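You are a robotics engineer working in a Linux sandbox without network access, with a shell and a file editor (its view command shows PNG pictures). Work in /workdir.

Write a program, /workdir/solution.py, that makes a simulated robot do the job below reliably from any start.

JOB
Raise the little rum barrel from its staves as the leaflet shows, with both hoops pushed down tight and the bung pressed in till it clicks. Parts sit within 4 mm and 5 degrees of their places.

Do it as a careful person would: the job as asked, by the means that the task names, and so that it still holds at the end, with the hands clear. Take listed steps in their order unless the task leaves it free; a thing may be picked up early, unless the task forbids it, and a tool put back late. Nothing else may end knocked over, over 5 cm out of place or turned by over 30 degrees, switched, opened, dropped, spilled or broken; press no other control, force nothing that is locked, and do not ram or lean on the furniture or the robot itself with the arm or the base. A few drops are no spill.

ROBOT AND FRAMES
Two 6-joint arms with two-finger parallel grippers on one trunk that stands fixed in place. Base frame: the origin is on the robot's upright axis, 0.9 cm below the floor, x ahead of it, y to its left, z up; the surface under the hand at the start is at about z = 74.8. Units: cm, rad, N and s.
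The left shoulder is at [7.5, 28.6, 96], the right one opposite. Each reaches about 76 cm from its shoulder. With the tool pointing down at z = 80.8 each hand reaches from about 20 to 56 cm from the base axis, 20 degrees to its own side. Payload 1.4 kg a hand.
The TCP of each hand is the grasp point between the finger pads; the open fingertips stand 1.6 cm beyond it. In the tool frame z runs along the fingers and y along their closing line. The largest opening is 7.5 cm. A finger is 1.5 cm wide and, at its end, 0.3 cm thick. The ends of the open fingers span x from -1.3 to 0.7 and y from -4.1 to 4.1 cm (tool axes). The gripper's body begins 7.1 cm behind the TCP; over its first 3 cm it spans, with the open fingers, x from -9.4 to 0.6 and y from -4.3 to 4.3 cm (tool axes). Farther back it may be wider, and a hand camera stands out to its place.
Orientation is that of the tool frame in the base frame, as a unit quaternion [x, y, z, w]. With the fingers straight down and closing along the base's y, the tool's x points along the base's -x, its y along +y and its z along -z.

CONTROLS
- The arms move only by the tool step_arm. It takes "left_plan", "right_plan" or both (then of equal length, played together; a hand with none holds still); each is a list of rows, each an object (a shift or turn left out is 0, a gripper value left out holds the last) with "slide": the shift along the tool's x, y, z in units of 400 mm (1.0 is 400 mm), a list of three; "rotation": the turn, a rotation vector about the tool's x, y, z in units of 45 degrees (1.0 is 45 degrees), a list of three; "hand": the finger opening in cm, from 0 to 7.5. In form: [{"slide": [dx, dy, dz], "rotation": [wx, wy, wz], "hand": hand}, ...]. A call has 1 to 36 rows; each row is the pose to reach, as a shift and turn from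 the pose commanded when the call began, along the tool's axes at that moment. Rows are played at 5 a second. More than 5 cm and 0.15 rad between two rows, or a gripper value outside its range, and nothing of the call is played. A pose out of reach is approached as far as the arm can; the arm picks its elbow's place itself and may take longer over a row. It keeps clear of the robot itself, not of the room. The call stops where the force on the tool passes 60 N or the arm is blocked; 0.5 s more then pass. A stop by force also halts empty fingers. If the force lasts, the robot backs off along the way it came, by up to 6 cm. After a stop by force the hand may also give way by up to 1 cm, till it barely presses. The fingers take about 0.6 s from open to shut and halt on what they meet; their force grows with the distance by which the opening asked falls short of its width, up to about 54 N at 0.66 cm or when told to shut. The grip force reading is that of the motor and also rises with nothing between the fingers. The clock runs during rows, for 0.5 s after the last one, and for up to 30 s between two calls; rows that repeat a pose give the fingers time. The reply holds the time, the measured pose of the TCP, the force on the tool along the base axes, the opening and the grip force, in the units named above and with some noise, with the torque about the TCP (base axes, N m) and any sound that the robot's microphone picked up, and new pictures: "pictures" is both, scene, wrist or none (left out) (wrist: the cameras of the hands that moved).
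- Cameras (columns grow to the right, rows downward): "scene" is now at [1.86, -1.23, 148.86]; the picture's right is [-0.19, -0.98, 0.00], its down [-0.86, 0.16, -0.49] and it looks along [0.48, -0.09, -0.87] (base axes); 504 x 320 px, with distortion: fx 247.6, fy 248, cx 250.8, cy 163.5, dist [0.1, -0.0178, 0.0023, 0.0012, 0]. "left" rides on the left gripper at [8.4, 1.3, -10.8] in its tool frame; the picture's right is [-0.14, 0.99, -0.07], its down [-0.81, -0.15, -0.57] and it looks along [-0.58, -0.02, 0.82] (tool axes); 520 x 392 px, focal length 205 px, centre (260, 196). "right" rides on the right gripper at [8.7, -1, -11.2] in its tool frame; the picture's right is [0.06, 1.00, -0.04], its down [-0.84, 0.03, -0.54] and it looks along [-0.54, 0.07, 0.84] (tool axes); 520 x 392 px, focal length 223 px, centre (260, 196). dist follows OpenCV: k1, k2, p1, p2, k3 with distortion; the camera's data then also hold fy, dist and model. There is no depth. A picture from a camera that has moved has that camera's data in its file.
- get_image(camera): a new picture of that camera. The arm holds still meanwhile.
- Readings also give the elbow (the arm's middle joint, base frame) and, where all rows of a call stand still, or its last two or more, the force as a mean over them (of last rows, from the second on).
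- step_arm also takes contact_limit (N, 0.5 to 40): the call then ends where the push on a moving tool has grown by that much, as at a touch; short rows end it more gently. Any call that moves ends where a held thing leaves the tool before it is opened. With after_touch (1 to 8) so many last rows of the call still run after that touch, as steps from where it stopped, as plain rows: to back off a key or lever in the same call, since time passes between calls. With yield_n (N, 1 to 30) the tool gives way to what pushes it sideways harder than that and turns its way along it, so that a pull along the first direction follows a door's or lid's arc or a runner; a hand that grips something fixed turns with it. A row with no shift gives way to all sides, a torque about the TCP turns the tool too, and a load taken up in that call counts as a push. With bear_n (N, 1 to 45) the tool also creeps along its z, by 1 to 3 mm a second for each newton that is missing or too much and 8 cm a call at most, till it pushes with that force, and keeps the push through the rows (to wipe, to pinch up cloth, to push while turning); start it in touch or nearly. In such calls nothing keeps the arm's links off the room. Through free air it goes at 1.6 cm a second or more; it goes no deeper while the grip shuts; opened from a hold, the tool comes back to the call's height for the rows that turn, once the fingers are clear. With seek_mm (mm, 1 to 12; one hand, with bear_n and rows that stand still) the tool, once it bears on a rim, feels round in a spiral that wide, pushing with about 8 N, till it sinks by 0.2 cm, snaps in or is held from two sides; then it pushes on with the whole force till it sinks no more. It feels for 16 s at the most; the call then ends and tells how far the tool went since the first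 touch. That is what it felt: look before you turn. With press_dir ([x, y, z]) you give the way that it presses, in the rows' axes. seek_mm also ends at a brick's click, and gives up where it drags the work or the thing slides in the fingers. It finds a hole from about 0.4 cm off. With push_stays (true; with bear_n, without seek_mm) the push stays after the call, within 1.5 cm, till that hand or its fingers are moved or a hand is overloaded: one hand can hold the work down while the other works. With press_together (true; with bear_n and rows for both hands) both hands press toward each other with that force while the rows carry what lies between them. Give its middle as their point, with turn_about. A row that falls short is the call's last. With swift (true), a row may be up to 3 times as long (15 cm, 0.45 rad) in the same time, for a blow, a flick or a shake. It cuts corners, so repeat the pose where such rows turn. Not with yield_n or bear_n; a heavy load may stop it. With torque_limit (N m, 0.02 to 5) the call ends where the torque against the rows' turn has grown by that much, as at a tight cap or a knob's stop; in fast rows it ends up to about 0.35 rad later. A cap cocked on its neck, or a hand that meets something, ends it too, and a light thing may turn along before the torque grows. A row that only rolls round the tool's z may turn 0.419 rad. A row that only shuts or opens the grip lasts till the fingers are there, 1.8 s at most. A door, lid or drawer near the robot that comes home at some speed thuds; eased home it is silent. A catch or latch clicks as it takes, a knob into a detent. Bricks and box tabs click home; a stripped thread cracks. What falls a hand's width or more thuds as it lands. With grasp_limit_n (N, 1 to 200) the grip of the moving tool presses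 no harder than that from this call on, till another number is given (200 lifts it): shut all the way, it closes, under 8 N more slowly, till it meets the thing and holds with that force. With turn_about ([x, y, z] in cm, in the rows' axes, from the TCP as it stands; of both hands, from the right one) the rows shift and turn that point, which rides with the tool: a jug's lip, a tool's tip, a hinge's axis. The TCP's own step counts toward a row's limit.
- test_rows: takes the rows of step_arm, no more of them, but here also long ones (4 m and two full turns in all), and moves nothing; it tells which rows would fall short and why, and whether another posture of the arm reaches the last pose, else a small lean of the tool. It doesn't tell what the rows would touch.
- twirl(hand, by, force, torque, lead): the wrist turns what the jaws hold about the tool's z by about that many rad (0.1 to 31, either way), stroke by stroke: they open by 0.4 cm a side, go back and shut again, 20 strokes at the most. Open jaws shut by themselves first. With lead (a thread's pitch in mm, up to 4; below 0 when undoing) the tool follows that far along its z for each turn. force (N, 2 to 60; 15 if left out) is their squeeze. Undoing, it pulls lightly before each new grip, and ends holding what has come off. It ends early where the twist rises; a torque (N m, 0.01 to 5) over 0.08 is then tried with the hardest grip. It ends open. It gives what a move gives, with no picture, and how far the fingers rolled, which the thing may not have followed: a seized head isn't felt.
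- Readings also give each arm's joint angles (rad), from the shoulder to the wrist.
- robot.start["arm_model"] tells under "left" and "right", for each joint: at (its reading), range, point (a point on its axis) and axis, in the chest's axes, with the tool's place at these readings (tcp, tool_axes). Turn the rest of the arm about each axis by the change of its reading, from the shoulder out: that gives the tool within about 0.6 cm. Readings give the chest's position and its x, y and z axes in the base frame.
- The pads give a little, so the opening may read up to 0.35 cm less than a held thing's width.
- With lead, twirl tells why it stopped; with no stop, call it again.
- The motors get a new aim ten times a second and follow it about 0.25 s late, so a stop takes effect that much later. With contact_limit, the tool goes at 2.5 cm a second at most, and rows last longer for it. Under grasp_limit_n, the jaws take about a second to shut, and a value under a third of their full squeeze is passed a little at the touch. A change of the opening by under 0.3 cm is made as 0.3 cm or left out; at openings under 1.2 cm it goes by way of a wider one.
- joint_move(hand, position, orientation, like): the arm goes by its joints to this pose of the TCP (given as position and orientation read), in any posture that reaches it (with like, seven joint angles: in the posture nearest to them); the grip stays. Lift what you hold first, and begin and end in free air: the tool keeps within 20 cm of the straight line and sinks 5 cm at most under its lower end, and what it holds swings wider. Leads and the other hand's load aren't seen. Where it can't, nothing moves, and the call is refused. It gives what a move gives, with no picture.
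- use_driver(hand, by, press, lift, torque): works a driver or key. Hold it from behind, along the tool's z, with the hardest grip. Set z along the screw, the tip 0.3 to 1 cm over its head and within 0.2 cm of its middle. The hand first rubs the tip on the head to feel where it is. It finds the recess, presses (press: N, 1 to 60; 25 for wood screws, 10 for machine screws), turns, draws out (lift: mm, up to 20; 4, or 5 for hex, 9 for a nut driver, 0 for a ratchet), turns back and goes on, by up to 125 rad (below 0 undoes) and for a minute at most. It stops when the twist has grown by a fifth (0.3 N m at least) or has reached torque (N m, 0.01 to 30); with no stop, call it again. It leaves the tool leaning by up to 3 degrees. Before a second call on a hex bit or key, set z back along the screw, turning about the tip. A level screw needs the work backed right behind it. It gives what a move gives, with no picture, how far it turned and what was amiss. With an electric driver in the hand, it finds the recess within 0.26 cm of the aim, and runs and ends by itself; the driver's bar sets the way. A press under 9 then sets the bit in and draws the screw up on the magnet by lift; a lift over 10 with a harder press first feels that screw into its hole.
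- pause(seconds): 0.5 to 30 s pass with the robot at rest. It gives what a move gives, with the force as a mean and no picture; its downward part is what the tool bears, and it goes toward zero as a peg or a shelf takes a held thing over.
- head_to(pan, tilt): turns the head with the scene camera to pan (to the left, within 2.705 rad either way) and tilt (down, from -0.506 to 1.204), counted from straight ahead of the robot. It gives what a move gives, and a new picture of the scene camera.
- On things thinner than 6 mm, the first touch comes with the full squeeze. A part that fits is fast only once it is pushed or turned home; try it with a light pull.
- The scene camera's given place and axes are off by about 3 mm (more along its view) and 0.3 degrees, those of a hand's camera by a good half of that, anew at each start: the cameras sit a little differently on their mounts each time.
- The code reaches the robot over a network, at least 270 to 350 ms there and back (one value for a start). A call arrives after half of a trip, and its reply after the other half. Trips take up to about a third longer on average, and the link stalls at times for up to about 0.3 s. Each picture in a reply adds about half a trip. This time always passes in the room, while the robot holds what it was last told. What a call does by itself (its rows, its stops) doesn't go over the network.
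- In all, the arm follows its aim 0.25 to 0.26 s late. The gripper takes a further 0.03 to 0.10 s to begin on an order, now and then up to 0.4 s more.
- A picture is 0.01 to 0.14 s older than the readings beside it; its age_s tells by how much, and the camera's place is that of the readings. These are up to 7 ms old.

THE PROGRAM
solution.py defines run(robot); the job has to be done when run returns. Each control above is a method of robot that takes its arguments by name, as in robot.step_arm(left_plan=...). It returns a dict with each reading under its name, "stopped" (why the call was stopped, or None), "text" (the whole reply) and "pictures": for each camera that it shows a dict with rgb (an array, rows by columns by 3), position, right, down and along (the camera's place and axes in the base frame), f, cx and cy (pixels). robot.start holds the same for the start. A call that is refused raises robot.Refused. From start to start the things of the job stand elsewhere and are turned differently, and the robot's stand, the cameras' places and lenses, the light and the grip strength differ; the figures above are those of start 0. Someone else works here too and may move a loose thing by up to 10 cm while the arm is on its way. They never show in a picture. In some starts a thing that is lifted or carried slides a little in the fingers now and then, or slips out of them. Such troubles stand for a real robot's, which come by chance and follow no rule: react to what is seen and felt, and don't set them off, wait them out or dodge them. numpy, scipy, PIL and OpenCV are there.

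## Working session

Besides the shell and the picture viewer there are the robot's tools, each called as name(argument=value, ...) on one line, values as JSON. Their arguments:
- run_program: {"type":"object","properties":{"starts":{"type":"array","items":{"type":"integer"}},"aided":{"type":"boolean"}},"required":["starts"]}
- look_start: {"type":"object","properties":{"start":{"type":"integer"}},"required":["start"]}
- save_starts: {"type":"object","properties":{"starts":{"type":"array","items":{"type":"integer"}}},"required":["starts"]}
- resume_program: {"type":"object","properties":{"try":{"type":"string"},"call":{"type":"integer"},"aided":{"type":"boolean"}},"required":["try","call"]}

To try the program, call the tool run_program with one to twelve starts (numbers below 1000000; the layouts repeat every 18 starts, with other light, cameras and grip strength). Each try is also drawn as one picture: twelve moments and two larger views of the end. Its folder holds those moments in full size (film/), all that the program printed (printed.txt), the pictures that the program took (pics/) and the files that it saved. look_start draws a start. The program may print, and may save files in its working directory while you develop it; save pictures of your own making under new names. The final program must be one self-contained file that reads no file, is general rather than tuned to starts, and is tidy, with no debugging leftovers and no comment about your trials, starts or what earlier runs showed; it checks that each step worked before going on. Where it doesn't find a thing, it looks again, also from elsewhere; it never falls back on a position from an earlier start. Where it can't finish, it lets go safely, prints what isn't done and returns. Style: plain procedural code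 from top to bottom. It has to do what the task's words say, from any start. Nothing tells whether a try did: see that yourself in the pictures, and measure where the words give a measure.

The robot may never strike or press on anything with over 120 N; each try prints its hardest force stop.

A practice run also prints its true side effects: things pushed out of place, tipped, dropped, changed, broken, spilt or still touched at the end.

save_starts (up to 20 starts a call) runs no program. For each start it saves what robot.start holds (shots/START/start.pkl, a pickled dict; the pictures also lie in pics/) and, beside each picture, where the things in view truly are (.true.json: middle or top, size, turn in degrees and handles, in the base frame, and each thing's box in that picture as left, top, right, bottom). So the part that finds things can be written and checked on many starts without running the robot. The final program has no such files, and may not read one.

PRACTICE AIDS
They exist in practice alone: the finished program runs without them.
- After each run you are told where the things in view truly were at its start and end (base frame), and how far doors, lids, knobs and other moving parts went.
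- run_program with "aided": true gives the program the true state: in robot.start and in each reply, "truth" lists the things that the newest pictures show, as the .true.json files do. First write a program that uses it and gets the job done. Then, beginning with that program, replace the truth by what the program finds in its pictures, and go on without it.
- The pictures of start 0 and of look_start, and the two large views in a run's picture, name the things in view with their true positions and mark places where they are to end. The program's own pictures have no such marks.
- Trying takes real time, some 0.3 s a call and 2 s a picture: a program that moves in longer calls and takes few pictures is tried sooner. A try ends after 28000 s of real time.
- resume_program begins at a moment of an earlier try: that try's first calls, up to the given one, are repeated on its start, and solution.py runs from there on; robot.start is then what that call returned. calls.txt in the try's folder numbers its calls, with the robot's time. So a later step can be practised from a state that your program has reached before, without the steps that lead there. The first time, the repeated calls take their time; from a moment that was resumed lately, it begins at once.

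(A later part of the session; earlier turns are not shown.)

```bash
cd /workdir && ls && wc -l src/*.py dev/*.py && cat build.sh && cat src/1_geometry.py src/2_shapes.py
```

```text
__pycache__
build.sh
dev
pics
runs
shots
solution.py
src
start0
tab.py
   143 src/1_geometry.py
   164 src/2_shapes.py
   213 src/3_calibration.py
    74 src/4_vision.py
   173 src/5_fitting.py
   297 src/6_finding.py
   239 src/7_moving.py
   282 src/8_taking.py
    63 src/9_job.py
    14 dev/a1.py
    26 dev/a10.py
    17 dev/a11.py
    14 dev/a2.py
    14 dev/a3.py
    27 dev/a4.py
    14 dev/a5.py
    13 dev/a6.py
    26 dev/a7.py
    32 dev/a8.py
    10 dev/a9.py
    31 dev/choose.py
    52 dev/exp.py
    34 dev/fitm.py
    20 dev/grip.py
    55 dev/hooks.py
    40 dev/kin.py
    36 dev/ld.py
    21 dev/lk.py
    14 dev/m1.py
    31 dev/mock.py
    14 dev/mont.py
    14 dev/r1.py
    20 dev/r2.py
    27 dev/reach.py
    56 dev/sfm.py
     5 dev/t1.py
     3 dev/t2.py
    11 dev/t3.py
    33 dev/t4.py
    26 dev/t5.py
    12 dev/t6.py
    31 dev/t7.py
     6 dev/t8.py
  2447 total
#!/bin/sh
# build.sh [final] [extra dev file]
cd /workdir
if [ "$1" = final ]; then cat src/*.py | grep -v '# DEV' > solution.py
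else cat src/*.py dev/hooks.py $1 > solution.py; fi
python3 -m py_compile solution.py
"""Raises the table barrel: foot, tap stave, oak staves, wide hoop, head, small hoop, bung.

Lengths are in cm and angles in rad. A pose is a 4x4 matrix in the base frame.
"""
import os

os.environ.setdefault("OPENBLAS_NUM_THREADS", "1")

import cv2
import numpy as np
from scipy.sparse.csgraph import dijkstra
from scipy.spatial import cKDTree
from scipy.spatial.distance import cdist
from scipy.spatial.transform import Rotation

HANDS = ("left", "right")
OTHER = {"left": "right", "right": "left"}
SIDE = {"left": -1.0, "right": 1.0}
EX, EY, EZ = np.eye(3)
EIGHTH = np.pi / 4


# ---------------------------------------------------------------- poses

def pose(turn=np.eye(3), place=(0.0, 0.0, 0.0)):
    turn, place = np.asarray(turn), np.asarray(place)
    T = np.zeros(np.broadcast_shapes(turn.shape[:-2], place.shape[:-1]) + (4, 4))
    T[..., :3, :3] = turn
    T[..., :3, 3] = place
    T[..., 3, 3] = 1
    return T


def shift(x=0.0, y=0.0, z=0.0):
    return pose(place=np.stack(np.broadcast_arrays(x, y, z), -1))


def spin(axis, angle=1.0):
    vector = np.asarray(angle, float)[..., None] * axis
    return pose(Rotation.from_rotvec(vector.reshape(-1, 3)).as_matrix().reshape(vector.shape + (3,)))


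def inverse(T):
    turn = np.swapaxes(T[..., :3, :3], -1, -2)
    return pose(turn, -(turn @ T[..., :3, 3:])[..., 0])


def apply(T, points):
    return np.asarray(points) @ np.swapaxes(T[..., :3, :3], -1, -2) + (T[:3, 3] if T.ndim == 2 else T[..., None, :3, 3])


def difference(A, B):
    """The turn and the shift, along the base axes, that lead from pose B to pose A."""
    return np.r_[Rotation.from_matrix(A[:3, :3] @ B[:3, :3].T).as_rotvec(), A[:3, 3] - B[:3, 3]]


def nudged(T, change):
    return pose(cv2.Rodrigues(np.array(change[:3], float))[0] @ T[:3, :3], T[:3, 3] + change[3:])


def norm(vectors):
    return np.sqrt(np.einsum("...i,...i", vectors, vectors))


def unit(vectors):
    return vectors / np.maximum(norm(vectors), 1e-9)[..., None]


def dot(a, b):
    return np.einsum("...i,...i", a, b)


def grid(*values):
    return [axis.ravel() for axis in np.meshgrid(*values, indexing="ij")]


# ---------------------------------------------------------------- the arms' kinematics

JOINT_LOW = np.array([-1.3, -1.0, 0.45, -1.536, 0.2, -2.059])
JOINT_HIGH = np.array([1.9, 2.059, 2.8, 1.536, 2.94, 2.059])
UPPER_ARM, FOREARM, ELBOW_BEND, WRIST_LINK = 26.4, 25.224, 0.2402, 7.4
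TCP_FROM_WRIST = np.array([4.4, 0.0, 16.63])


def arm_root(hand):
    return np.array([6.0, -30.0 * SIDE[hand], 96.0])


def arm_frames(hand, q):
    """For joint angles (..., 6): the tool's pose, a point on each joint's axis, and these axes."""
    side = SIDE[hand]
    q = np.moveaxis(np.asarray(q, float), -1, 0)[..., None]
    out = np.cos(q[0]) * EX + side * np.sin(q[0]) * EY
    across = np.cos(q[0]) * EY - side * np.sin(q[0]) * EX

    def along(angle):
        return np.sin(angle) * out + np.cos(angle) * EZ

    root = arm_root(hand) + 0 * out
    shoulder = root + 2 * out
    elbow = shoulder + UPPER_ARM * along(q[1])
    knuckle = elbow + FOREARM * along(q[1] + q[2] - ELBOW_BEND)
    link, hinge = along(q[1] + q[2] + q[3]), along(q[1] + q[2] + q[3] + np.pi / 2)
    wrist = knuckle + WRIST_LINK * link
    z = np.sin(q[4]) * link + side * np.cos(q[4]) * across
    level = np.sin(q[4]) * across - side * np.cos(q[4]) * link
    x = np.cos(q[5]) * hinge + side * np.sin(q[5]) * level
    y = np.cos(q[5]) * level - side * np.sin(q[5]) * hinge
    turn = np.stack([x, y, z], -1)
    return (pose(turn, wrist + turn @ TCP_FROM_WRIST), np.stack([root, shoulder, elbow, knuckle, wrist, wrist], -2),
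            np.stack([side * EZ + 0 * out, across, across, across, side * hinge, side * z], -2))


def tool_pose(hand, q):
    return arm_frames(hand, q)[0]


def joints_for(hand, T):
    """Joint angles for tool poses. A pose out of reach gets angles outside the joints' ranges."""
    side = SIDE[hand]
    wrist = T[..., :3, 3] - T[..., :3, :3] @ TCP_FROM_WRIST - arm_root(hand)
    out = unit(wrist * [1, 1, 0])
    across = np.cross(EZ, out)
    x, z = T[..., :3, 0], T[..., :3, 2]
    pitch = np.arctan2(dot(z, out), z[..., 2]) % (2 * np.pi)
    far = dot(wrist, out) - 2 - WRIST_LINK * np.sin(pitch)
    high = wrist[..., 2] - WRIST_LINK * np.cos(pitch)
    stretch = (far ** 2 + high ** 2 - UPPER_ARM ** 2 - FOREARM ** 2) / (2 * UPPER_ARM * FOREARM)
    bend = np.arccos(np.clip(stretch, -1, 1))
    lift = np.arctan2(far, high) - np.arctan2(FOREARM * np.sin(bend), UPPER_ARM + FOREARM * np.cos(bend))
    hinge = np.cos(pitch)[..., None] * out - np.sin(pitch)[..., None] * EZ
    return np.stack([side * np.arctan2(out[..., 1], out[..., 0]), lift, bend + ELBOW_BEND,
                     pitch - lift - bend - ELBOW_BEND, np.arccos(np.clip(side * dot(z, across), -1, 1)),
                     side * np.arctan2(dot(x, np.cross(z, hinge)), dot(x, hinge))], -1)


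def joint_room(q):
    return np.minimum(q - JOINT_LOW, JOINT_HIGH - q).min(-1)


def jacobian(hand, q, point):
    _, points, axes = arm_frames(hand, q)
    return np.r_[axes.T, np.cross(axes, point - points).T]


# ---------------------------------------------------------------- shapes of the parts and of the robot

TABLE, OAK, CHAR, STEEL, WALNUT, PINE, FELT, PAPER, BRASS, ROBOT = range(10)


def loft(rings, paint):
    """Quads that join each ring of points to the next, and the paint of each quad."""
    low, high = np.asarray(rings[:-1], float), np.asarray(rings[1:], float)
    quads = np.stack([low, np.roll(low, -1, 1), np.roll(high, -1, 1), high], 2)
    paint = np.asarray(paint)
    return quads.reshape(-1, 4, 3), np.broadcast_to(paint[:, None] if paint.ndim == 1 else paint, quads.shape[:2]).ravel()


def capped(rings):
    rings = np.asarray(rings, float)
    return np.concatenate([0 * rings[:1] + rings[0].mean(0), rings, 0 * rings[:1] + rings[-1].mean(0)])


def lathe(profile, paint, sides=32):
    """A turned body from its (radius, height) outline; with eight sides the radius is that of the flats."""
    angle = (np.arange(sides) + 0.5) * 2 * np.pi / sides
    grow = 1 / np.cos(np.pi / sides) ** (1 if sides == 8 else 0.75)
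    return loft([np.c_[grow * r * np.cos(angle), grow * r * np.sin(angle), z + 0 * angle] for r, z in profile], paint)


def rectangle(x0, x1, y0, y1, z):
    return [(x1, y0, z), (x1, y1, z), (x0, y1, z), (x0, y0, z)]


def block(width, length, height, paint=PINE):
    rings = [rectangle(-width / 2, width / 2, -length / 2, length / 2, z) for z in (-height / 2, height / 2)]
    return loft(capped(rings), paint)


def patch(width, length, z, paint):
    """A slot in a block's top, or the felt under it."""
    rings = [rectangle(-width * share, width * share, -length * share, length * share, z) for share in (0.51, 0.5, 0)]
    return loft(rings[1:], paint) if z > 0 else loft(rings[::-1], [paint, PINE])


def placed(T, part):
    return apply(T, part[0]), part[1]


def spread_over(lengths, step):
    """Even steps along each of these lengths: the length's number and the share of it, for every step."""
    counts = np.maximum(np.round(lengths / step), 1).astype(int)
    which = np.repeat(np.arange(len(counts)), counts)
    return which, (np.arange(len(which)) - (np.cumsum(counts) - counts)[which] + 0.5) / counts[which]


def solid(parts):
    """A body's faces, with points along its edges and on its skin."""
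    quads, paint = (np.concatenate(column) for column in zip(*parts))
    normal = np.cross(quads[:, 2] - quads[:, 0], quads[:, 3] - quads[:, 1])
    real = norm(normal) > 1e-7
    quads, paint, normal = quads[real], paint[real], unit(normal[real])
    start, end = quads.reshape(-1, 3), np.roll(quads, -1, 1).reshape(-1, 3)
    real = np.flatnonzero(norm(end - start) > 0.15)
    twins = real[np.array(sorted(cKDTree((start + end)[real]).query_pairs(1e-6)))]
    start, run = start[twins[:, 0]], (end - start)[twins[:, 0]]
    edge, share = spread_over(norm(run), 0.7)
    faces = twins[edge].T // 4
    strip, up = spread_over(norm(quads[:, 2:].mean(1) - quads[:, :2].mean(1)), 0.45)
    left, right = (quads[strip, a] + up[:, None] * (quads[strip, b] - quads[strip, a]) for a, b in ((0, 3), (1, 2)))
    spot, across = spread_over(norm(right - left), 0.45)
    return {"quads": quads, "paint": paint, "normal": normal, "radius": norm(quads).max(),
            "edge": start[edge] + share[:, None] * run[edge], "edge way": unit(run[edge]), "edge faces": faces,
            "crease": (dot(*normal[faces]) < 0.8) | np.not_equal(*paint[faces]),
            "skin": left[spot] + across[:, None] * (right - left)[spot], "skin face": strip[spot]}


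# A stave's sections: height from its middle, and how far its flat inside and round outside are from the barrel's axis.
STAVE_SECTIONS = np.array([[-7.86, 4.31, 5.5], [-6.67, 4.31, 5.77], [-5.2, 4.75, 6.05], [-3.5, 5.07, 6.31],
                           [-1.8, 5.23, 6.49], [0, 5.27, 6.58], [1.4, 5.21, 6.58], [2.76, 5.08, 6.5], [2.76, 5.08, 6.37],
                           [4.6, 4.73, 6.16], [6.28, 4.21, 5.86], [6.28, 4.55, 5.86], [7.86, 4.55, 5.48]])
STAVE_RADIUS, STAVE_END, STAVE_LEDGE, STAVE_STEP = 6.0, 7.86, 6.28, 2.76
TAP_POINTS = np.array([[1.2, 0, -3.2], [2.05, 0, -3.3], [2.05, 0, -2.5], [2.05, 0, -1.6], [3.0, 0, -3.25], [3.6, 0, -3.9]])
GROOVE_HEIGHT, BAND_HEIGHT, BAND_RADIUS = 2.15, 4.92, 6.2
HOOPS = {"wide hoop": (6.55, 6.27, 1.76), "small hoop": (6.07, 5.69, 1.48)}   # lower radius, upper radius, height


def stave():
    """Its middle is at the origin; x points out of the barrel and z up it."""
    angle = np.linspace(-EIGHTH / 2, EIGHTH / 2, 5)
    rings = [np.c_[np.r_[outside * np.cos(angle), inside, inside] - STAVE_RADIUS,
                   np.r_[outside * np.sin(angle), inside * np.tan(angle[[-1, 0]])], [z] * 7]
             for z, inside, outside in STAVE_SECTIONS]
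    paint = np.full((len(rings) + 1, 7), OAK)
    paint[2:-3, 5] = CHAR
    return loft(capped(rings), paint)


def hoop(lower, upper, height):
    return lathe([(lower, 0), (upper, height), (upper - 0.17, height), (lower - 0.17, 0), (lower, 0)], STEEL)


SHAPES = {
    "oak stave": solid([stave()]),
    "tap stave": solid([stave(), placed(shift(1.7, 0, -3.2), block(2.8, 0.8, 0.8, BRASS)),
                        placed(shift(2.05, 0, -2.5), block(1.1, 1.3, 2.7, BRASS)),
                        placed(shift(3.45, 0, -3.7), block(1.2, 0.8, 1.7, BRASS))]),
    "foot": solid([lathe([(0, 0), (8.2, 0), (8.2, 1.77), (7.82, GROOVE_HEIGHT), (5.72, GROOVE_HEIGHT), (6.29, BAND_HEIGHT),
                          (6.1, BAND_HEIGHT), (5.55, GROOVE_HEIGHT), (4.2, GROOVE_HEIGHT)],
                         [WALNUT] * 4 + [STEEL] * 3 + [WALNUT]),
                   lathe([(4.23, GROOVE_HEIGHT), (4.23, 3.33), (0, 3.33)], OAK, 8)]),
    "wide hoop": solid([hoop(*HOOPS["wide hoop"])]),
    "small hoop": solid([hoop(*HOOPS["small hoop"])]),
    "head": solid([lathe([(1, 0), (4.49, 0), (4.48, 0.78), (1, 0.78)], OAK, 8),
                   lathe([(1.56, 0.78), (1.56, 2.23), (0.77, 2.23), (0.77, 0)], [OAK, OAK, CHAR], 16)]),
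    "bung": solid([lathe([(0, 0), (0.62, 0), (0.62, 1.3), (1.26, 1.3), (1.26, 2.6), (1.06, 2.8), (0, 2.8)], WALNUT, 16)]),
    "stave block": solid([block(7.45, 21.9, 2.98), patch(6.7, 21.2, -1.5, FELT)]
                         + [placed(shift(0, y), patch(4.8, 1.5, 1.5, WALNUT)) for y in (-8.25, -2.75, 2.75, 8.25)]),
    "bung block": solid([block(5.87, 5.87, 2.04), patch(5.15, 5.15, -1.03, FELT)]),
    "leaflet": solid([loft(capped([rectangle(0.72 * z, 0.72 * z + 0.5, -20, 20, z) for z in np.linspace(0, 25, 6)]), PAPER)])}

FINGER_SECTIONS = np.array([[-6.4, -6.0, 0.9, 2.4], [-4.6, -4.7, 0.8, 2.15], [-1.3, -2.6, 0.7, 0.7],
                            [0.0, -1.75, 0.7, 0.45], [1.6, -0.6, 0.55, 0.2]])   # z, back x, front x, thickness
FINGERTIP = 1.6


def gripper_shape(opening):
    """The gripper, a little oversize, as it hides things in pictures."""
    half, slack = opening / 2, 0.3
    wide = max(half + 2.4, 4.4) + slack
    parts = [loft(capped([rectangle(-7.7, -1.1, -3.3, 3.3, z) for z in (-21, -9)]), ROBOT),
             loft(capped([rectangle(-9.7, 0.9, -4.7, 4.7, z) for z in (-10.3, -7)]), ROBOT),
             loft(capped([rectangle(-9.7, 1.2, -wide, wide, z) for z in (-7.7, -6)]), ROBOT)]
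    for side in (-1, 1):
        rings = [rectangle(back - slack, front + slack, *sorted([side * (half - slack), side * (half + thick + slack)]),
                           z + slack * (z > 1)) for z, back, front, thick in FINGER_SECTIONS]
        parts.append(loft(capped(rings), ROBOT))
    return solid(parts)


def finger_balls():
    balls = []
    for z, count in ((1.45, 3), (0.9, 3), (0.3, 4), (-0.4, 4), (-1.2, 4), (-2.1, 4), (-3.2, 3), (-4.4, 3), (-5.8, 3)):
        back, front, thick = (np.interp(z, FINGER_SECTIONS[:, 0], column) for column in FINGER_SECTIONS.T[1:])
        radius = max(thick / 2, 0.15)
        balls += [(x, radius, z, radius) for x in np.linspace(back + radius, front - radius, count)]
    return np.array(balls + [(-8.2, 1.2, -6.9, 1.2)])


FINGER_BALLS = finger_balls()
PALM_BALLS = np.array([(x, y, -8.3, 2.0) for x in (-7.7, -4.4, -1.1) for y in (-2.9, 0, 2.9)]
                      + [(-4.4, 0, -12, 3.2), (-4.4, 0, -16.6, 3.6), (2.5, 0, -10.6, 1.2), (5.2, 0, -11.3, 1.2),
                         (9.0, 0, -12.0, 3.0)])


def arm_balls(hand, q, opening):
    """Centres (..., n, 3) and radii of balls that cover the arm; those of the fingers come first."""
    T, points, axes = arm_frames(hand, q)
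    finger = FINGER_BALLS + [0, opening / 2, 0, 0]
    tool = np.concatenate([finger, finger * [1, -1, 1, 1], PALM_BALLS])
    shoulder, elbow, knuckle, wrist = (points[..., k, :] for k in (1, 2, 3, 4))
    ahead = -SIDE[hand] * axes[..., 4, :]
    links = [(wrist + 6.5 * ahead, 4.2), ((wrist + knuckle) / 2 + 4 * ahead, 4.0), (knuckle, 4.8), (elbow, 6.5)]
    links += [(elbow + share * (knuckle - elbow), 4.5) for share in (0.2, 0.4, 0.6, 0.8)]
    links += [(shoulder + share * (elbow - shoulder), 4.0) for share in (0.55, 0.75)]
    return (np.concatenate([apply(T, tool[:, :3]), np.stack([centre for centre, _ in links], -2)], -2),
            np.r_[tool[:, 3], [radius for _, radius in links]])
```

```bash
cd /workdir && cat src/3_calibration.py src/7_moving.py
```

```text
# ---------------------------------------------------------------- where the arms truly are

LAG = np.array([4, 12, 9, 8, 8, 6]) / 1000        # how far friction keeps each joint short of its command
PLAY = np.array([1.5, 2, 2, 3, 3, 3]) / 1000      # spread of each joint about the arm's error model
# The error model's terms, their usual values and their spread: per joint an offset, a gain, sag, backlash under
# gravity, backlash by the way it last moved and its play at this moment; then the turn and shift of the arm's root,
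# and those of the camera on its bracket.
USUAL_ERRORS = np.ravel([[0, 7, 0, 0, 0, 0], [0, 4, 1, 2, 0, 0], [0, 3, 3, 12, 20, 0], [0, 0, 0, 2, 1, 0], [-2.7] + [-0.3] * 5,
                         [0] * 6, [0, -16, 0, 0, 0, 0], [0] * 6]) / 1000
ERROR_SPREAD = np.r_[0.01, 0.01, 0.012, 0.05, 0.04, 0.05, [0.003] * 6, [0.005] * 6, [0.002] * 6, 0.001, [0.0005] * 5, PLAY,
                     0.006, 0.008, 0.002, [0.3] * 3, [0.004] * 3, [0.12] * 3]
PLAY_TERMS = np.arange(30, 36)
ARM_TERMS = {"left": np.arange(0, 48), "right": np.arange(48, 96)}      # places in the world's covariance
SIZE_TERM = 96
HAND_LENGTH = 23.5        # the readings make up for what the wrist's offset does over this length,
MOST_MADE_UP = 0.155      # as far as that takes no more than this of any joint
ROUGH_TABLE = 74.8
AREA = np.array([[8.0, -75.0], [88.0, 75.0]])     # where things are looked for


def read_pose(reply, hand):
    return pose(Rotation.from_quat(reply[hand + "_orientation"]).as_matrix(), reply[hand + "_position"])


def read_camera(picture):
    left, _, right = np.linalg.svd(np.c_[picture["right"], picture["down"], picture["along"]])
    return pose(left @ right, picture["position"])


def new_world(robot):
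    """All that the program believes about the arms and the things, with one covariance over all of it."""
    things = [{"kind": kind, "T": None, "terms": SIZE_TERM + 1 + 6 * number + np.arange(6), "seat": None}
              for number, kind in enumerate(KINDS)]
    w = {"robot": robot, "things": things, "size": 1.0, "arms": {}, "dice": np.random.default_rng(0),
         "doubt": np.diag(np.r_[ERROR_SPREAD, ERROR_SPREAD, 0.008, np.ones(6 * len(things))] ** 2)}
    for hand in HANDS:
        T = read_pose(robot.start, hand)
        w["arms"][hand] = {"command": T, "adrift": True, "read": joints_for(hand, T), "way": np.zeros(6), "held": None,
                           "mount": inverse(T) @ read_camera(robot.start["pictures"][hand]),
                           "errors": USUAL_ERRORS.copy()}
    note_readings(w, robot.start)
    return w


def forget(w, terms, spread, kept=0.0):
    w["doubt"][terms] *= kept
    w["doubt"][:, terms] *= kept
    w["doubt"][terms, terms] += np.square(spread)


def note_readings(w, reply):
    for hand, arm in w["arms"].items():
        if hand + "_opening" in reply:
            q, arm["opening"] = joints_for(hand, read_pose(reply, hand)), max(reply[hand + "_opening"], 0.0)
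        elif hand in reply["pictures"]:
            q = joints_for(hand, read_camera(reply["pictures"][hand]) @ inverse(arm["mount"]))
        else:
            continue
        kept = np.exp(-norm(q - arm["read"]) / 0.5 - min(norm(q - arm["read"]) / 0.1, 0.15))
        forget(w, ARM_TERMS[hand][PLAY_TERMS], PLAY * np.sqrt(1.02 - kept ** 2), kept)
        arm["errors"][PLAY_TERMS] *= kept
        arm["way"] = np.clip(arm["way"] + (q - arm["read"]) / 0.003, -1, 1)
        arm["read"] = q
    carry_along(w)


def carry_along(w):
    for hand, arm in w["arms"].items():
        if arm["held"]:
            arm["held"]["T"] = tool(w, hand) @ arm["grip"]


def root_shift(w, hand):
    errors = w["arms"][hand]["errors"]
    return errors[-9:-6] + HAND_LENGTH * errors[3] * EX


def error_terms(w, hand, q, way):
    """The matrix that gives the joints' errors in this posture from the terms of the error model."""
    T, points, axes = arm_frames(hand, q)
    weights = [(1, 15.0, (points[1] + points[2]) / 2), (2, 10.0, (points[2] + points[3]) / 2),
               (3, 4.5, (points[3] + points[4]) / 2 - 2 * SIDE[hand] * axes[4]),
               (4, 4.0, points[4] + 2 * T[:3, 2]), (5, 6.0, apply(T, [-3.5, 0, -9]))]
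    torque = sum((np.arange(6) <= link) * dot(np.cross(centre - points, -weight * EZ), axes)
                 for link, weight, centre in weights) / 100
    rigid = np.linalg.inv(np.r_[axes.T, np.cross(axes, points[0] - points).T])
    rigid[:, 3:] /= max(1, abs(rigid[:, 3:] @ root_shift(w, hand)).max() / MOST_MADE_UP)
    return np.hstack([np.eye(6) + HAND_LENGTH * rigid * (np.arange(6) == 3), np.diag(q - [0.4, 0.4, 1.4, 1.0, 1.57, 0]),
                      np.diag(torque / [1, 6, 4, 1.5, 1.5, 1]), np.diag(np.tanh(torque / 0.05)), np.diag(way), np.eye(6),
                      rigid, np.zeros((6, 6))])


def joint_errors(w, hand, q, way=None):
    """What has to be added to the joint readings q."""
    arm = w["arms"][hand]
    return error_terms(w, hand, q, arm["way"] if way is None else way) @ arm["errors"]


def joints(w, hand):
    return w["arms"][hand]["read"] + joint_errors(w, hand, w["arms"][hand]["read"])


def tool(w, hand):
    return tool_pose(hand, joints(w, hand))


def mount(w, hand):
    return nudged(w["arms"][hand]["mount"], w["arms"][hand]["errors"][-6:])


def camera_slopes(w, view):
    """How a view's camera pose changes with the arm's error terms, and with its joints."""
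    hand = view["hand"]
    T = view["T"] @ inverse(mount(w, hand))
    by_joints = jacobian(hand, joints_for(hand, T), view["T"][:3, 3])
    by_errors = by_joints @ view["terms"]
    by_errors[:, -6:] = np.kron(np.eye(2), T[:3, :3])
    return by_errors, by_joints


def plan_view(view, image, height, cell):
    """The image as it would look from straight above if all that it shows lay at this height."""
    camera = np.array([[view["f"], 0, view["centre"][0]], [0, view["f"], view["centre"][1]], [0, 0, 1]])
    to_table = np.array([[0, cell, AREA[0, 0]], [cell, 0, AREA[0, 1]], [0, 0, height], [0, 0, 1]])
    warp = camera @ inverse(view["T"])[:3] @ to_table
    rows, columns = ((AREA[1] - AREA[0]) / cell).astype(int)
    plan = cv2.warpPerspective(image, warp, (columns, rows), flags=cv2.INTER_LINEAR | cv2.WARP_INVERSE_MAP)
    plan[warp[2, 0] * np.arange(columns) + warp[2, 1] * np.arange(rows)[:, None] + warp[2, 2] < 1] = 0
    return plan


def landmarks(view):
    """Distinct spots on and near the table: their rays, rough places and descriptions."""
    cell = 0.15
    light = tones(view["smooth"])[..., 0]
    light = plan_view(view, light, ROUGH_TABLE, cell)
    seen = plan_view(view, view["open"], ROUGH_TABLE, cell)
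    detail = seen * (light - cv2.blur(light * seen, (25, 25)) / (cv2.blur(seen * np.float32(1), (25, 25)) + 1e-3))
    detail /= np.sqrt(cv2.blur(detail ** 2, (25, 25)) + 0.03 ** 2)
    detail = np.clip(128 + 45 * detail, 0, 255).astype(np.uint8)
    sift = cv2.SIFT_create(contrastThreshold=0.03, enable_precise_upscale=True)
    keys = {key.pt: key for key in sift.detect(detail, cv2.erode(seen, np.ones((13, 13))))}.values()
    keys = [cv2.KeyPoint(*key.pt, max(key.size, 3.5), 0) for key in sorted(keys, key=lambda key: -key.response)[:900]]
    keys, marks = sift.compute(detail, keys)
    places = np.array([[AREA[0, 0] + cell * key.pt[1], AREA[0, 1] + cell * key.pt[0], ROUGH_TABLE] for key in keys])
    ahead = apply(inverse(view["T"]), places)
    return ahead / ahead[:, 2:], places, np.sqrt(marks / marks.sum(1, keepdims=True))


def matched_rays(views):
    """Spots that two views have in common: the two views' numbers and the ray in each."""
    spots, found = [landmarks(view) for view in views], []
    for i, (rays_i, places_i, marks_i) in enumerate(spots):
        for j, (rays_j, places_j, marks_j) in enumerate(spots[:i]):
            unlike = np.where(norm(places_i[:, None] - places_j) < 12, 2 - 2 * marks_i @ marks_j.T, 2)
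            best, two = unlike.argmin(1), np.partition(unlike, 1, 1)
            sure = (two[:, 0] < 0.65 * np.minimum(two[:, 1], 0.4)) & (unlike.argmin(0)[best] == np.arange(len(best)))
            found += [(i, j, rays_i[k], rays_j[best[k]]) for k in np.flatnonzero(sure)]
    return [np.array(column) for column in zip(*found)]


def ray_misfit(first, second, ray_a, ray_b):
    """For pairs of rays from cameras with these poses: by how many pixels they miss each other, and where."""
    a, b = (first[:, :3, :3] @ ray_a[..., None])[..., 0], (second[:, :3, :3] @ ray_b[..., None])[..., 0]
    base = second[:, :3, 3] - first[:, :3, 3]
    plane_a, plane_b, both = np.cross(base, a), np.cross(base, b), np.cross(a, b)
    miss = 210 * dot(a, plane_b) / np.sqrt(dot(plane_a, plane_a) + dot(plane_b, plane_b) + 2)
    return miss, first[:, :3, 3] + a * (dot(plane_b, both) / (dot(both, both) + 1e-9))[:, None]


def calibrate(w, views):
    """Finds both arms' errors, the views' true poses and the table's height from what the views have in common."""
    first, second, ray_a, ray_b = matched_rays(views)
    blue = [bluish(view) for view in views]
    count, terms = len(views), len(ERROR_SPREAD)
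    spread = np.r_[ERROR_SPREAD, ERROR_SPREAD, np.tile(PLAY, count), 100.0]
    spread[PLAY_TERMS] = spread[terms + PLAY_TERMS] = 1e-5
    state, rows = np.zeros(len(spread)), np.arange(len(first))
    for blur in (12, 12, 8, 5, 3, 2, 1.5, 1, 1, 0.7, 0.7, 0.5, 0.5, 0.5, 0.5, 0.5):
        chain = np.zeros((6 * count + 1, len(state)))
        chain[-1, -1] = 1
        for k, view in enumerate(views):
            hand, own = view["hand"], slice(2 * terms + 6 * k, 2 * terms + 6 * k + 6)
            shared = slice(HANDS.index(hand) * terms, (HANDS.index(hand) + 1) * terms)
            errors = w["arms"][hand]["errors"] = USUAL_ERRORS + state[shared]
            view["terms"] = error_terms(w, hand, view["read"], view["way"])
            view["T"] = tool_pose(hand, view["read"] + view["terms"] @ errors + state[own]) @ mount(w, hand)
            chain[6 * k:6 * k + 6, shared], chain[6 * k:6 * k + 6, own] = camera_slopes(w, view)
        cameras = np.array([view["T"] for view in views])
        miss, spot = ray_misfit(cameras[first], cameras[second], ray_a, ray_b)
        slope = np.zeros((2, len(rows), 6 * count + 1))
        slope[1, :, -1] = -1
        for axis, step in enumerate(1e-5 * np.eye(6)):
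            moved = np.array([nudged(camera, step) for camera in cameras])
            for which, pair in ((first, (moved[first], cameras[second])), (second, (cameras[first], moved[second]))):
                new_miss, new_spot = ray_misfit(*pair, ray_a, ray_b)
                slope[:, rows, 6 * which + axis] = 1e5 * np.array([new_miss - miss, new_spot[:, 2] - spot[:, 2]])
        weight = (blur / (blur ** 2 + miss ** 2)) ** 2
        wide = norm(cameras[first, :3, 3] - cameras[second, :3, 3]) > 10
        flat = wide & (abs(miss) < blur) & (abs(spot - [48, 0, 75]) < [28, 60, 4]).all(1)
        for k, view in enumerate(views):
            flat[first == k] &= sample(blue[k], pixels(view, ray_a[first == k])) > 0
        table = np.median(spot[flat, 2]) if flat.any() else np.nan
        rise = np.where(flat, spot[:, 2] - table, 0)
        level = flat * (blur <= 1) * (0.25 / (0.25 ** 2 + rise ** 2)) ** 2
        slope, weight = slope.reshape(2 * len(rows), -1), np.r_[weight, level]
        doubt = np.linalg.inv(chain.T @ (slope.T * weight @ slope) @ chain + np.diag(spread ** -2))
        state -= doubt @ (chain.T @ (slope.T @ (weight * np.r_[miss, rise])) + state / spread ** 2)
    w["doubt"][:SIZE_TERM, :SIZE_TERM] = 2 * doubt[:SIZE_TERM, :SIZE_TERM]
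    w["table"] = table
    return flat.sum() >= 10


# ---------------------------------------------------------------- keeping clear of things

AIR = 1.6          # clearance kept on the way from place to place
PARKED = np.array([-0.45, -0.1, 1.6, 1.2, 1.57, 0])
JOINT_WEIGHT = np.array([1.5, 1.5, 1.2, 0.8, 0.7, 0.5])
BALL_MARGIN = np.r_[np.tile(np.interp(FINGER_BALLS[:, 2], [-7, -1], [0.4, 0]), 2), [0.4] * len(PALM_BALLS), [1.0] * 10]


def hull(w, thing):
    """Points on a thing's skin and edges, with a berth around the tap."""
    shape = SHAPES[thing["kind"]]
    berth = (0.5 * (shape["paint"] == BRASS)[:, None] * shape["normal"])[shape["skin face"]]
    return apply(thing["T"], w["size"] * np.r_[shape["skin"] + berth, shape["edge"][shape["crease"]]])


def scene_for(w, hand, opening=None, without=(), alone=False):
    """What this arm has to keep clear of, and what it carries."""
    arm, other = w["arms"][hand], w["arms"][OTHER[hand]]
    points = [hull(w, thing)[::4 if thing["kind"] == "leaflet" else 1]
              for thing in known(w, arm["held"], other["held"] if alone else None, *without)]
    points = np.concatenate(points + [np.zeros((1, 3))])
    scene = {"hand": hand, "opening": arm["opening"] if opening is None else opening, "load": np.zeros((0, 3)),
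             "points": cKDTree(points, balanced_tree=False), "floor": w["table"],
             "other": None if alone else arm_balls(OTHER[hand], joints(w, OTHER[hand]), other["opening"])}
    return carrying(w, scene, arm["held"], arm["grip"]) if arm["held"] else scene


def carrying(w, scene, thing, in_hand):
    points = SHAPES[thing["kind"]]["edge"]
    return scene | {"load": apply(in_hand, w["size"] * points[np.linspace(0, len(points) - 1, 90).astype(int)])}


def clearance(w, scene, q):
    """For each posture: how far the arm and its load are from everything else, up to 3 cm."""
    q = np.reshape(q, (-1, 6))
    centres, radii = arm_balls(scene["hand"], q, scene["opening"])
    load = apply(tool_pose(scene["hand"], q), scene["load"])
    centres, radii = np.concatenate([centres, load], 1), np.r_[radii + BALL_MARGIN, np.zeros(load.shape[1])]
    x, y, z = np.moveaxis(centres, -1, 0)
    plate = np.hypot(np.maximum(x - 14.5, 0), np.maximum(abs(z - 85) - 5, 0))
    mast = np.hypot(np.maximum(x - 11, 0), np.maximum(abs(y) - 12, 0))
    gaps = np.minimum(np.minimum(plate, mast), z - scene["floor"])
    for group, reach in ((radii < 1, 4), (radii >= 1, 9)):
        gaps[:, group] = np.minimum(gaps[:, group], scene["points"].query(centres[:, group], eps=0.03, distance_upper_bound=reach)[0])
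    if scene["other"]:
        apart = cdist(centres.reshape(-1, 3), scene["other"][0]) - scene["other"][1]
        gaps = np.minimum(gaps, apart.min(1).reshape(gaps.shape))
    return np.minimum((gaps - radii).min(1), 3.0)


def joint_line(start, goal, step):
    return np.linspace(start, goal, int(norm((goal - start) * JOINT_WEIGHT) / step) + 2)


def tool_line(start, goal, step):
    change = difference(goal, start)
    shares = np.linspace(0, 1, int(max(norm(change[3:]), 15 * norm(change[:3])) / step) + 2)[1:]
    return np.array([nudged(start, share * change) for share in shares])


def plan_route(w, scene, start, goal):
    """Postures that lead from start to goal through free air, with any load kept over the table."""
    def air(q):
        if not len(scene["load"]):
            return clearance(w, scene, q)
        return np.minimum(clearance(w, scene, q), inside_table(w, apply(tool_pose(scene["hand"], q), scene["load"]).mean(1)) - 1)

    ends = air(np.array([start, goal])) - 0.15

    def passable(q):
        away = np.minimum(ends[0] + 4 * norm((q - start) * JOINT_WEIGHT), ends[1] + 4 * norm((q - goal) * JOINT_WEIGHT))
        return air(q) >= np.minimum(away, AIR)

    if passable(joint_line(start, goal, 0.05)).all():
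        return [start, goal]
    nodes = start + w["dice"].uniform(-0.4, 1.4, (500, 1)).clip(0, 1) * (goal - start)
    nodes += w["dice"].normal([0, -0.5, 0, 0, 0, 0], 1 / JOINT_WEIGHT, (500, 6)) * w["dice"].uniform(0.05, 0.6, (500, 1))
    nodes = nodes.clip(JOINT_LOW + 0.12, JOINT_HIGH - 0.12)
    nodes = np.r_[[start, goal], nodes[passable(nodes)]]
    lengths, checked = cdist(nodes * JOINT_WEIGHT, nodes * JOINT_WEIGHT) ** 1.3 + 0.15, set()
    for _ in range(250):
        before, route = dijkstra(lengths, indices=1, return_predecessors=True)[1], [0]
        while route[-1] != 1 and before[0] >= 0:
            route.append(before[route[-1]])
        for a, b in zip(route, route[1:]):
            if (a, b) not in checked and not passable(joint_line(nodes[a], nodes[b], 0.05)).all():
                lengths[[a, b]] += 0.03
                lengths[a, b] = lengths[b, a] = np.inf
                break
            checked.add((a, b))
        else:
            if route[-1] == 1:
                return nodes[route]
    raise RuntimeError("no free way for the %s arm" % scene["hand"])


def postures(w, hand, poses):
    """True joint angles for these tool poses, and how far the motors then are from their stops."""
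    q = joints_for(hand, poses)
    made_up = q - joints_for(hand, shift(*-root_shift(w, hand)) @ poses)
    read = q - w["arms"][hand]["errors"][:6] - made_up / np.maximum(abs(made_up).max(-1, keepdims=True) / MOST_MADE_UP, 1)
    return q, np.minimum(joint_room(read), joint_room(q + [0, 0, 0.1, 0, 0, 0]))


# ---------------------------------------------------------------- moving and looking

def play_rows(w, hand, commands, opening=None, **options):
    arm = w["arms"][hand]
    rows = [{"slide": (step[:3, 3] / 40).tolist(), "rotation": (Rotation.from_matrix(step[:3, :3]).as_rotvec() / EIGHTH).tolist()}
            for step in inverse(arm["command"]) @ commands]
    if opening is not None:
        rows[0]["hand"] = float(np.clip(opening, 0, 7.5))
    reply = w["robot"].step_arm(**{hand + "_plan": rows}, **options)
    note_readings(w, reply)
    dev_reply(w, hand, reply)  # DEV
    if reply["stopped"]:
        line = np.concatenate([tool_line(a, b, 0.1) for a, b in zip([arm["command"], *commands], commands)])
        commands = [line[norm(line[:, :3, 3] - reply[hand + "_position"]).argmin()]]
    arm["command"] = commands[-1]
    arm["adrift"] |= bool(reply["stopped"]) or "bear_n" in options
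    return reply


def follow(w, hand, path, opening=None, **options):
    """Goes through these true postures, leading each joint by what its friction holds back."""
    arm = w["arms"][hand]
    at, way, lead, commands = arm["read"], arm["way"], np.zeros(6), [arm["command"]]
    errors = joint_errors(w, hand, at)
    for q in path:
        errors = joint_errors(w, hand, q - joint_errors(w, hand, q - errors, way), way)
        way, lead = np.clip(way + (q - errors - at) / 0.003, -1, 1), np.clip(lead + 2.5 * (q - errors - at), -LAG, LAG)
        at = q - errors
        commands.extend(tool_line(commands[-1], tool_pose(hand, at + lead), 2.1))
    arm["aim"] = at  # DEV
    for first in range(1, len(commands), 36):
        reply = play_rows(w, hand, np.array(commands[first:first + 36]), opening, **options)
        if reply["stopped"]:
            break
    return reply


def glide(w, hand, *poses, step=0.7, **options):
    """Moves the tool along straight lines through these poses."""
    line = np.concatenate([tool_line(a, b, step) for a, b in zip((tool(w, hand),) + poses, poses)])
    path, room = postures(w, hand, line)
    if room.min() < -0.05:
        raise RuntimeError("out of the %s arm's reach" % hand)
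    return follow(w, hand, path, **options)


def travel(w, hand, goal, opening=None):
    """Takes the arm to a posture through free air."""
    arm = w["arms"][hand]
    scene = scene_for(w, hand, max(opening or 0, arm["opening"]))
    route = plan_route(w, scene, joints(w, hand), goal)
    path = np.concatenate([joint_line(a, b, 0.075) for a, b in zip(route, route[1:])])
    if follow(w, hand, path, opening)["stopped"]:
        raise RuntimeError("the %s arm was stopped on its way" % hand)
    if arm["adrift"]:
        set_command(w, hand, arm["command"])
    check_hold(w, hand)


def set_command(w, hand, T):
    """Gives the arm an absolute aim, from which later rows are counted."""
    try:
        reply = w["robot"].joint_move(hand=hand, position=T[:3, 3].tolist(),
                                      orientation=Rotation.from_matrix(T[:3, :3]).as_quat().tolist())
    except w["robot"].Refused as refusal:
        print("refused", refusal)  # DEV
        return False
    note_readings(w, reply)
    w["arms"][hand].update(command=read_pose(reply, hand) if reply["stopped"] else T, adrift=bool(reply["stopped"]))
    return not reply["stopped"]


def set_fingers(w, hand, opening, **options):
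    return play_rows(w, hand, np.array([w["arms"][hand]["command"]] * 2), opening, **options)


def check_hold(w, hand):
    arm = w["arms"][hand]
    if arm["held"] and arm["width"] > 0.6 and arm["opening"] < 0.3:
        thing, arm["held"] = arm["held"], None
        lose(thing)
        raise RuntimeError("the %s slipped out of the %s hand" % (thing["kind"], hand))


def picture(w, hand):
    reply = w["robot"].get_image(camera=hand)
    note_readings(w, reply)
    return new_view(w, hand, reply["pictures"][hand]) | {"call": DEV["n"]}  # DEV
    return new_view(w, hand, reply["pictures"][hand])


def look(w, *hands, reaches=(8, 4, 2)):
    """Takes pictures with these hands and corrects all beliefs by them."""
    views = [picture(w, hand) for hand in hands]
    for thing in known(w):
        forget(w, thing["terms"], np.repeat([0.015, 0.12] if holder(w, thing) else [0.002, 0.02], 3), 1.0)
    fit_world(w, views, reaches, PLAY / 4, 42)
    dev_look(w, views)  # DEV
    return views


def viewpoints(w, hand, point, distances, slopes):
    """Postures in which this hand's camera has the point in the free part of its picture, and the cameras' poses."""
    bearing, slope, distance, roll, aside = grid(np.arange(0, 6.2, 0.35), slopes, distances, np.arange(0, 6.2, 0.4), [-0.35, 0, 0.35])
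    cameras = (shift(*point) @ spin(EZ, bearing) @ spin(EY, np.pi / 2 + slope) @ shift(0, 0, -distance) @ spin(EZ, roll)
               @ spin(EY, aside) @ spin(EX, -0.33))
    q, room = postures(w, hand, cameras @ inverse(mount(w, hand)))
    return q[room > 0.08], cameras[room > 0.08]


def first_clear(w, scene, q, cost, air):
    """The cheapest of these postures that has so much air around it."""
    order = np.argsort(cost)[:1500]
    for first in range(0, len(order), 50):
        clear = clearance(w, scene, q[order[first:first + 50]]) >= air
        if clear.any():
            return q[order[first + clear.argmax()]]
    return None


def watch(w, hand, point, working, facing=0 * EX, slopes=(0.35, 0.6, 0.85)):
    """Takes this hand to where its camera sees the point while the other arm is in the working postures."""
    centres, radii = arm_balls(OTHER[hand], working, 4)
    centres, radii = centres[:, radii > 1].reshape(-1, 3), np.tile(radii[radii > 1], len(working))
    q, cameras = viewpoints(w, hand, point, (20, 24, 29, 35), slopes)
    sight = cameras[:, :3, 3] - point
    hidden = sum((cdist(point + share * sight, centres) < radii + 1).any(1) for share in (0.3, 0.45, 0.6, 0.8))
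    alike = abs(unit(sight) @ unit((tool_pose(OTHER[hand], working[-1]) @ mount(w, OTHER[hand]))[:3, 3] - point))
    cost = norm(sight) / 12 + 2 * hidden + alike - 0.8 * unit(sight) @ facing + 0.15 * norm((q - joints(w, hand)) * JOINT_WEIGHT)
    scene = scene_for(w, hand)
    scene["other"] = (np.r_[scene["other"][0], centres, [point]], np.r_[scene["other"][1], radii + 2, 7])
    best = first_clear(w, scene, q, cost, 2.5)
    travel(w, hand, PARKED if best is None else best)
```

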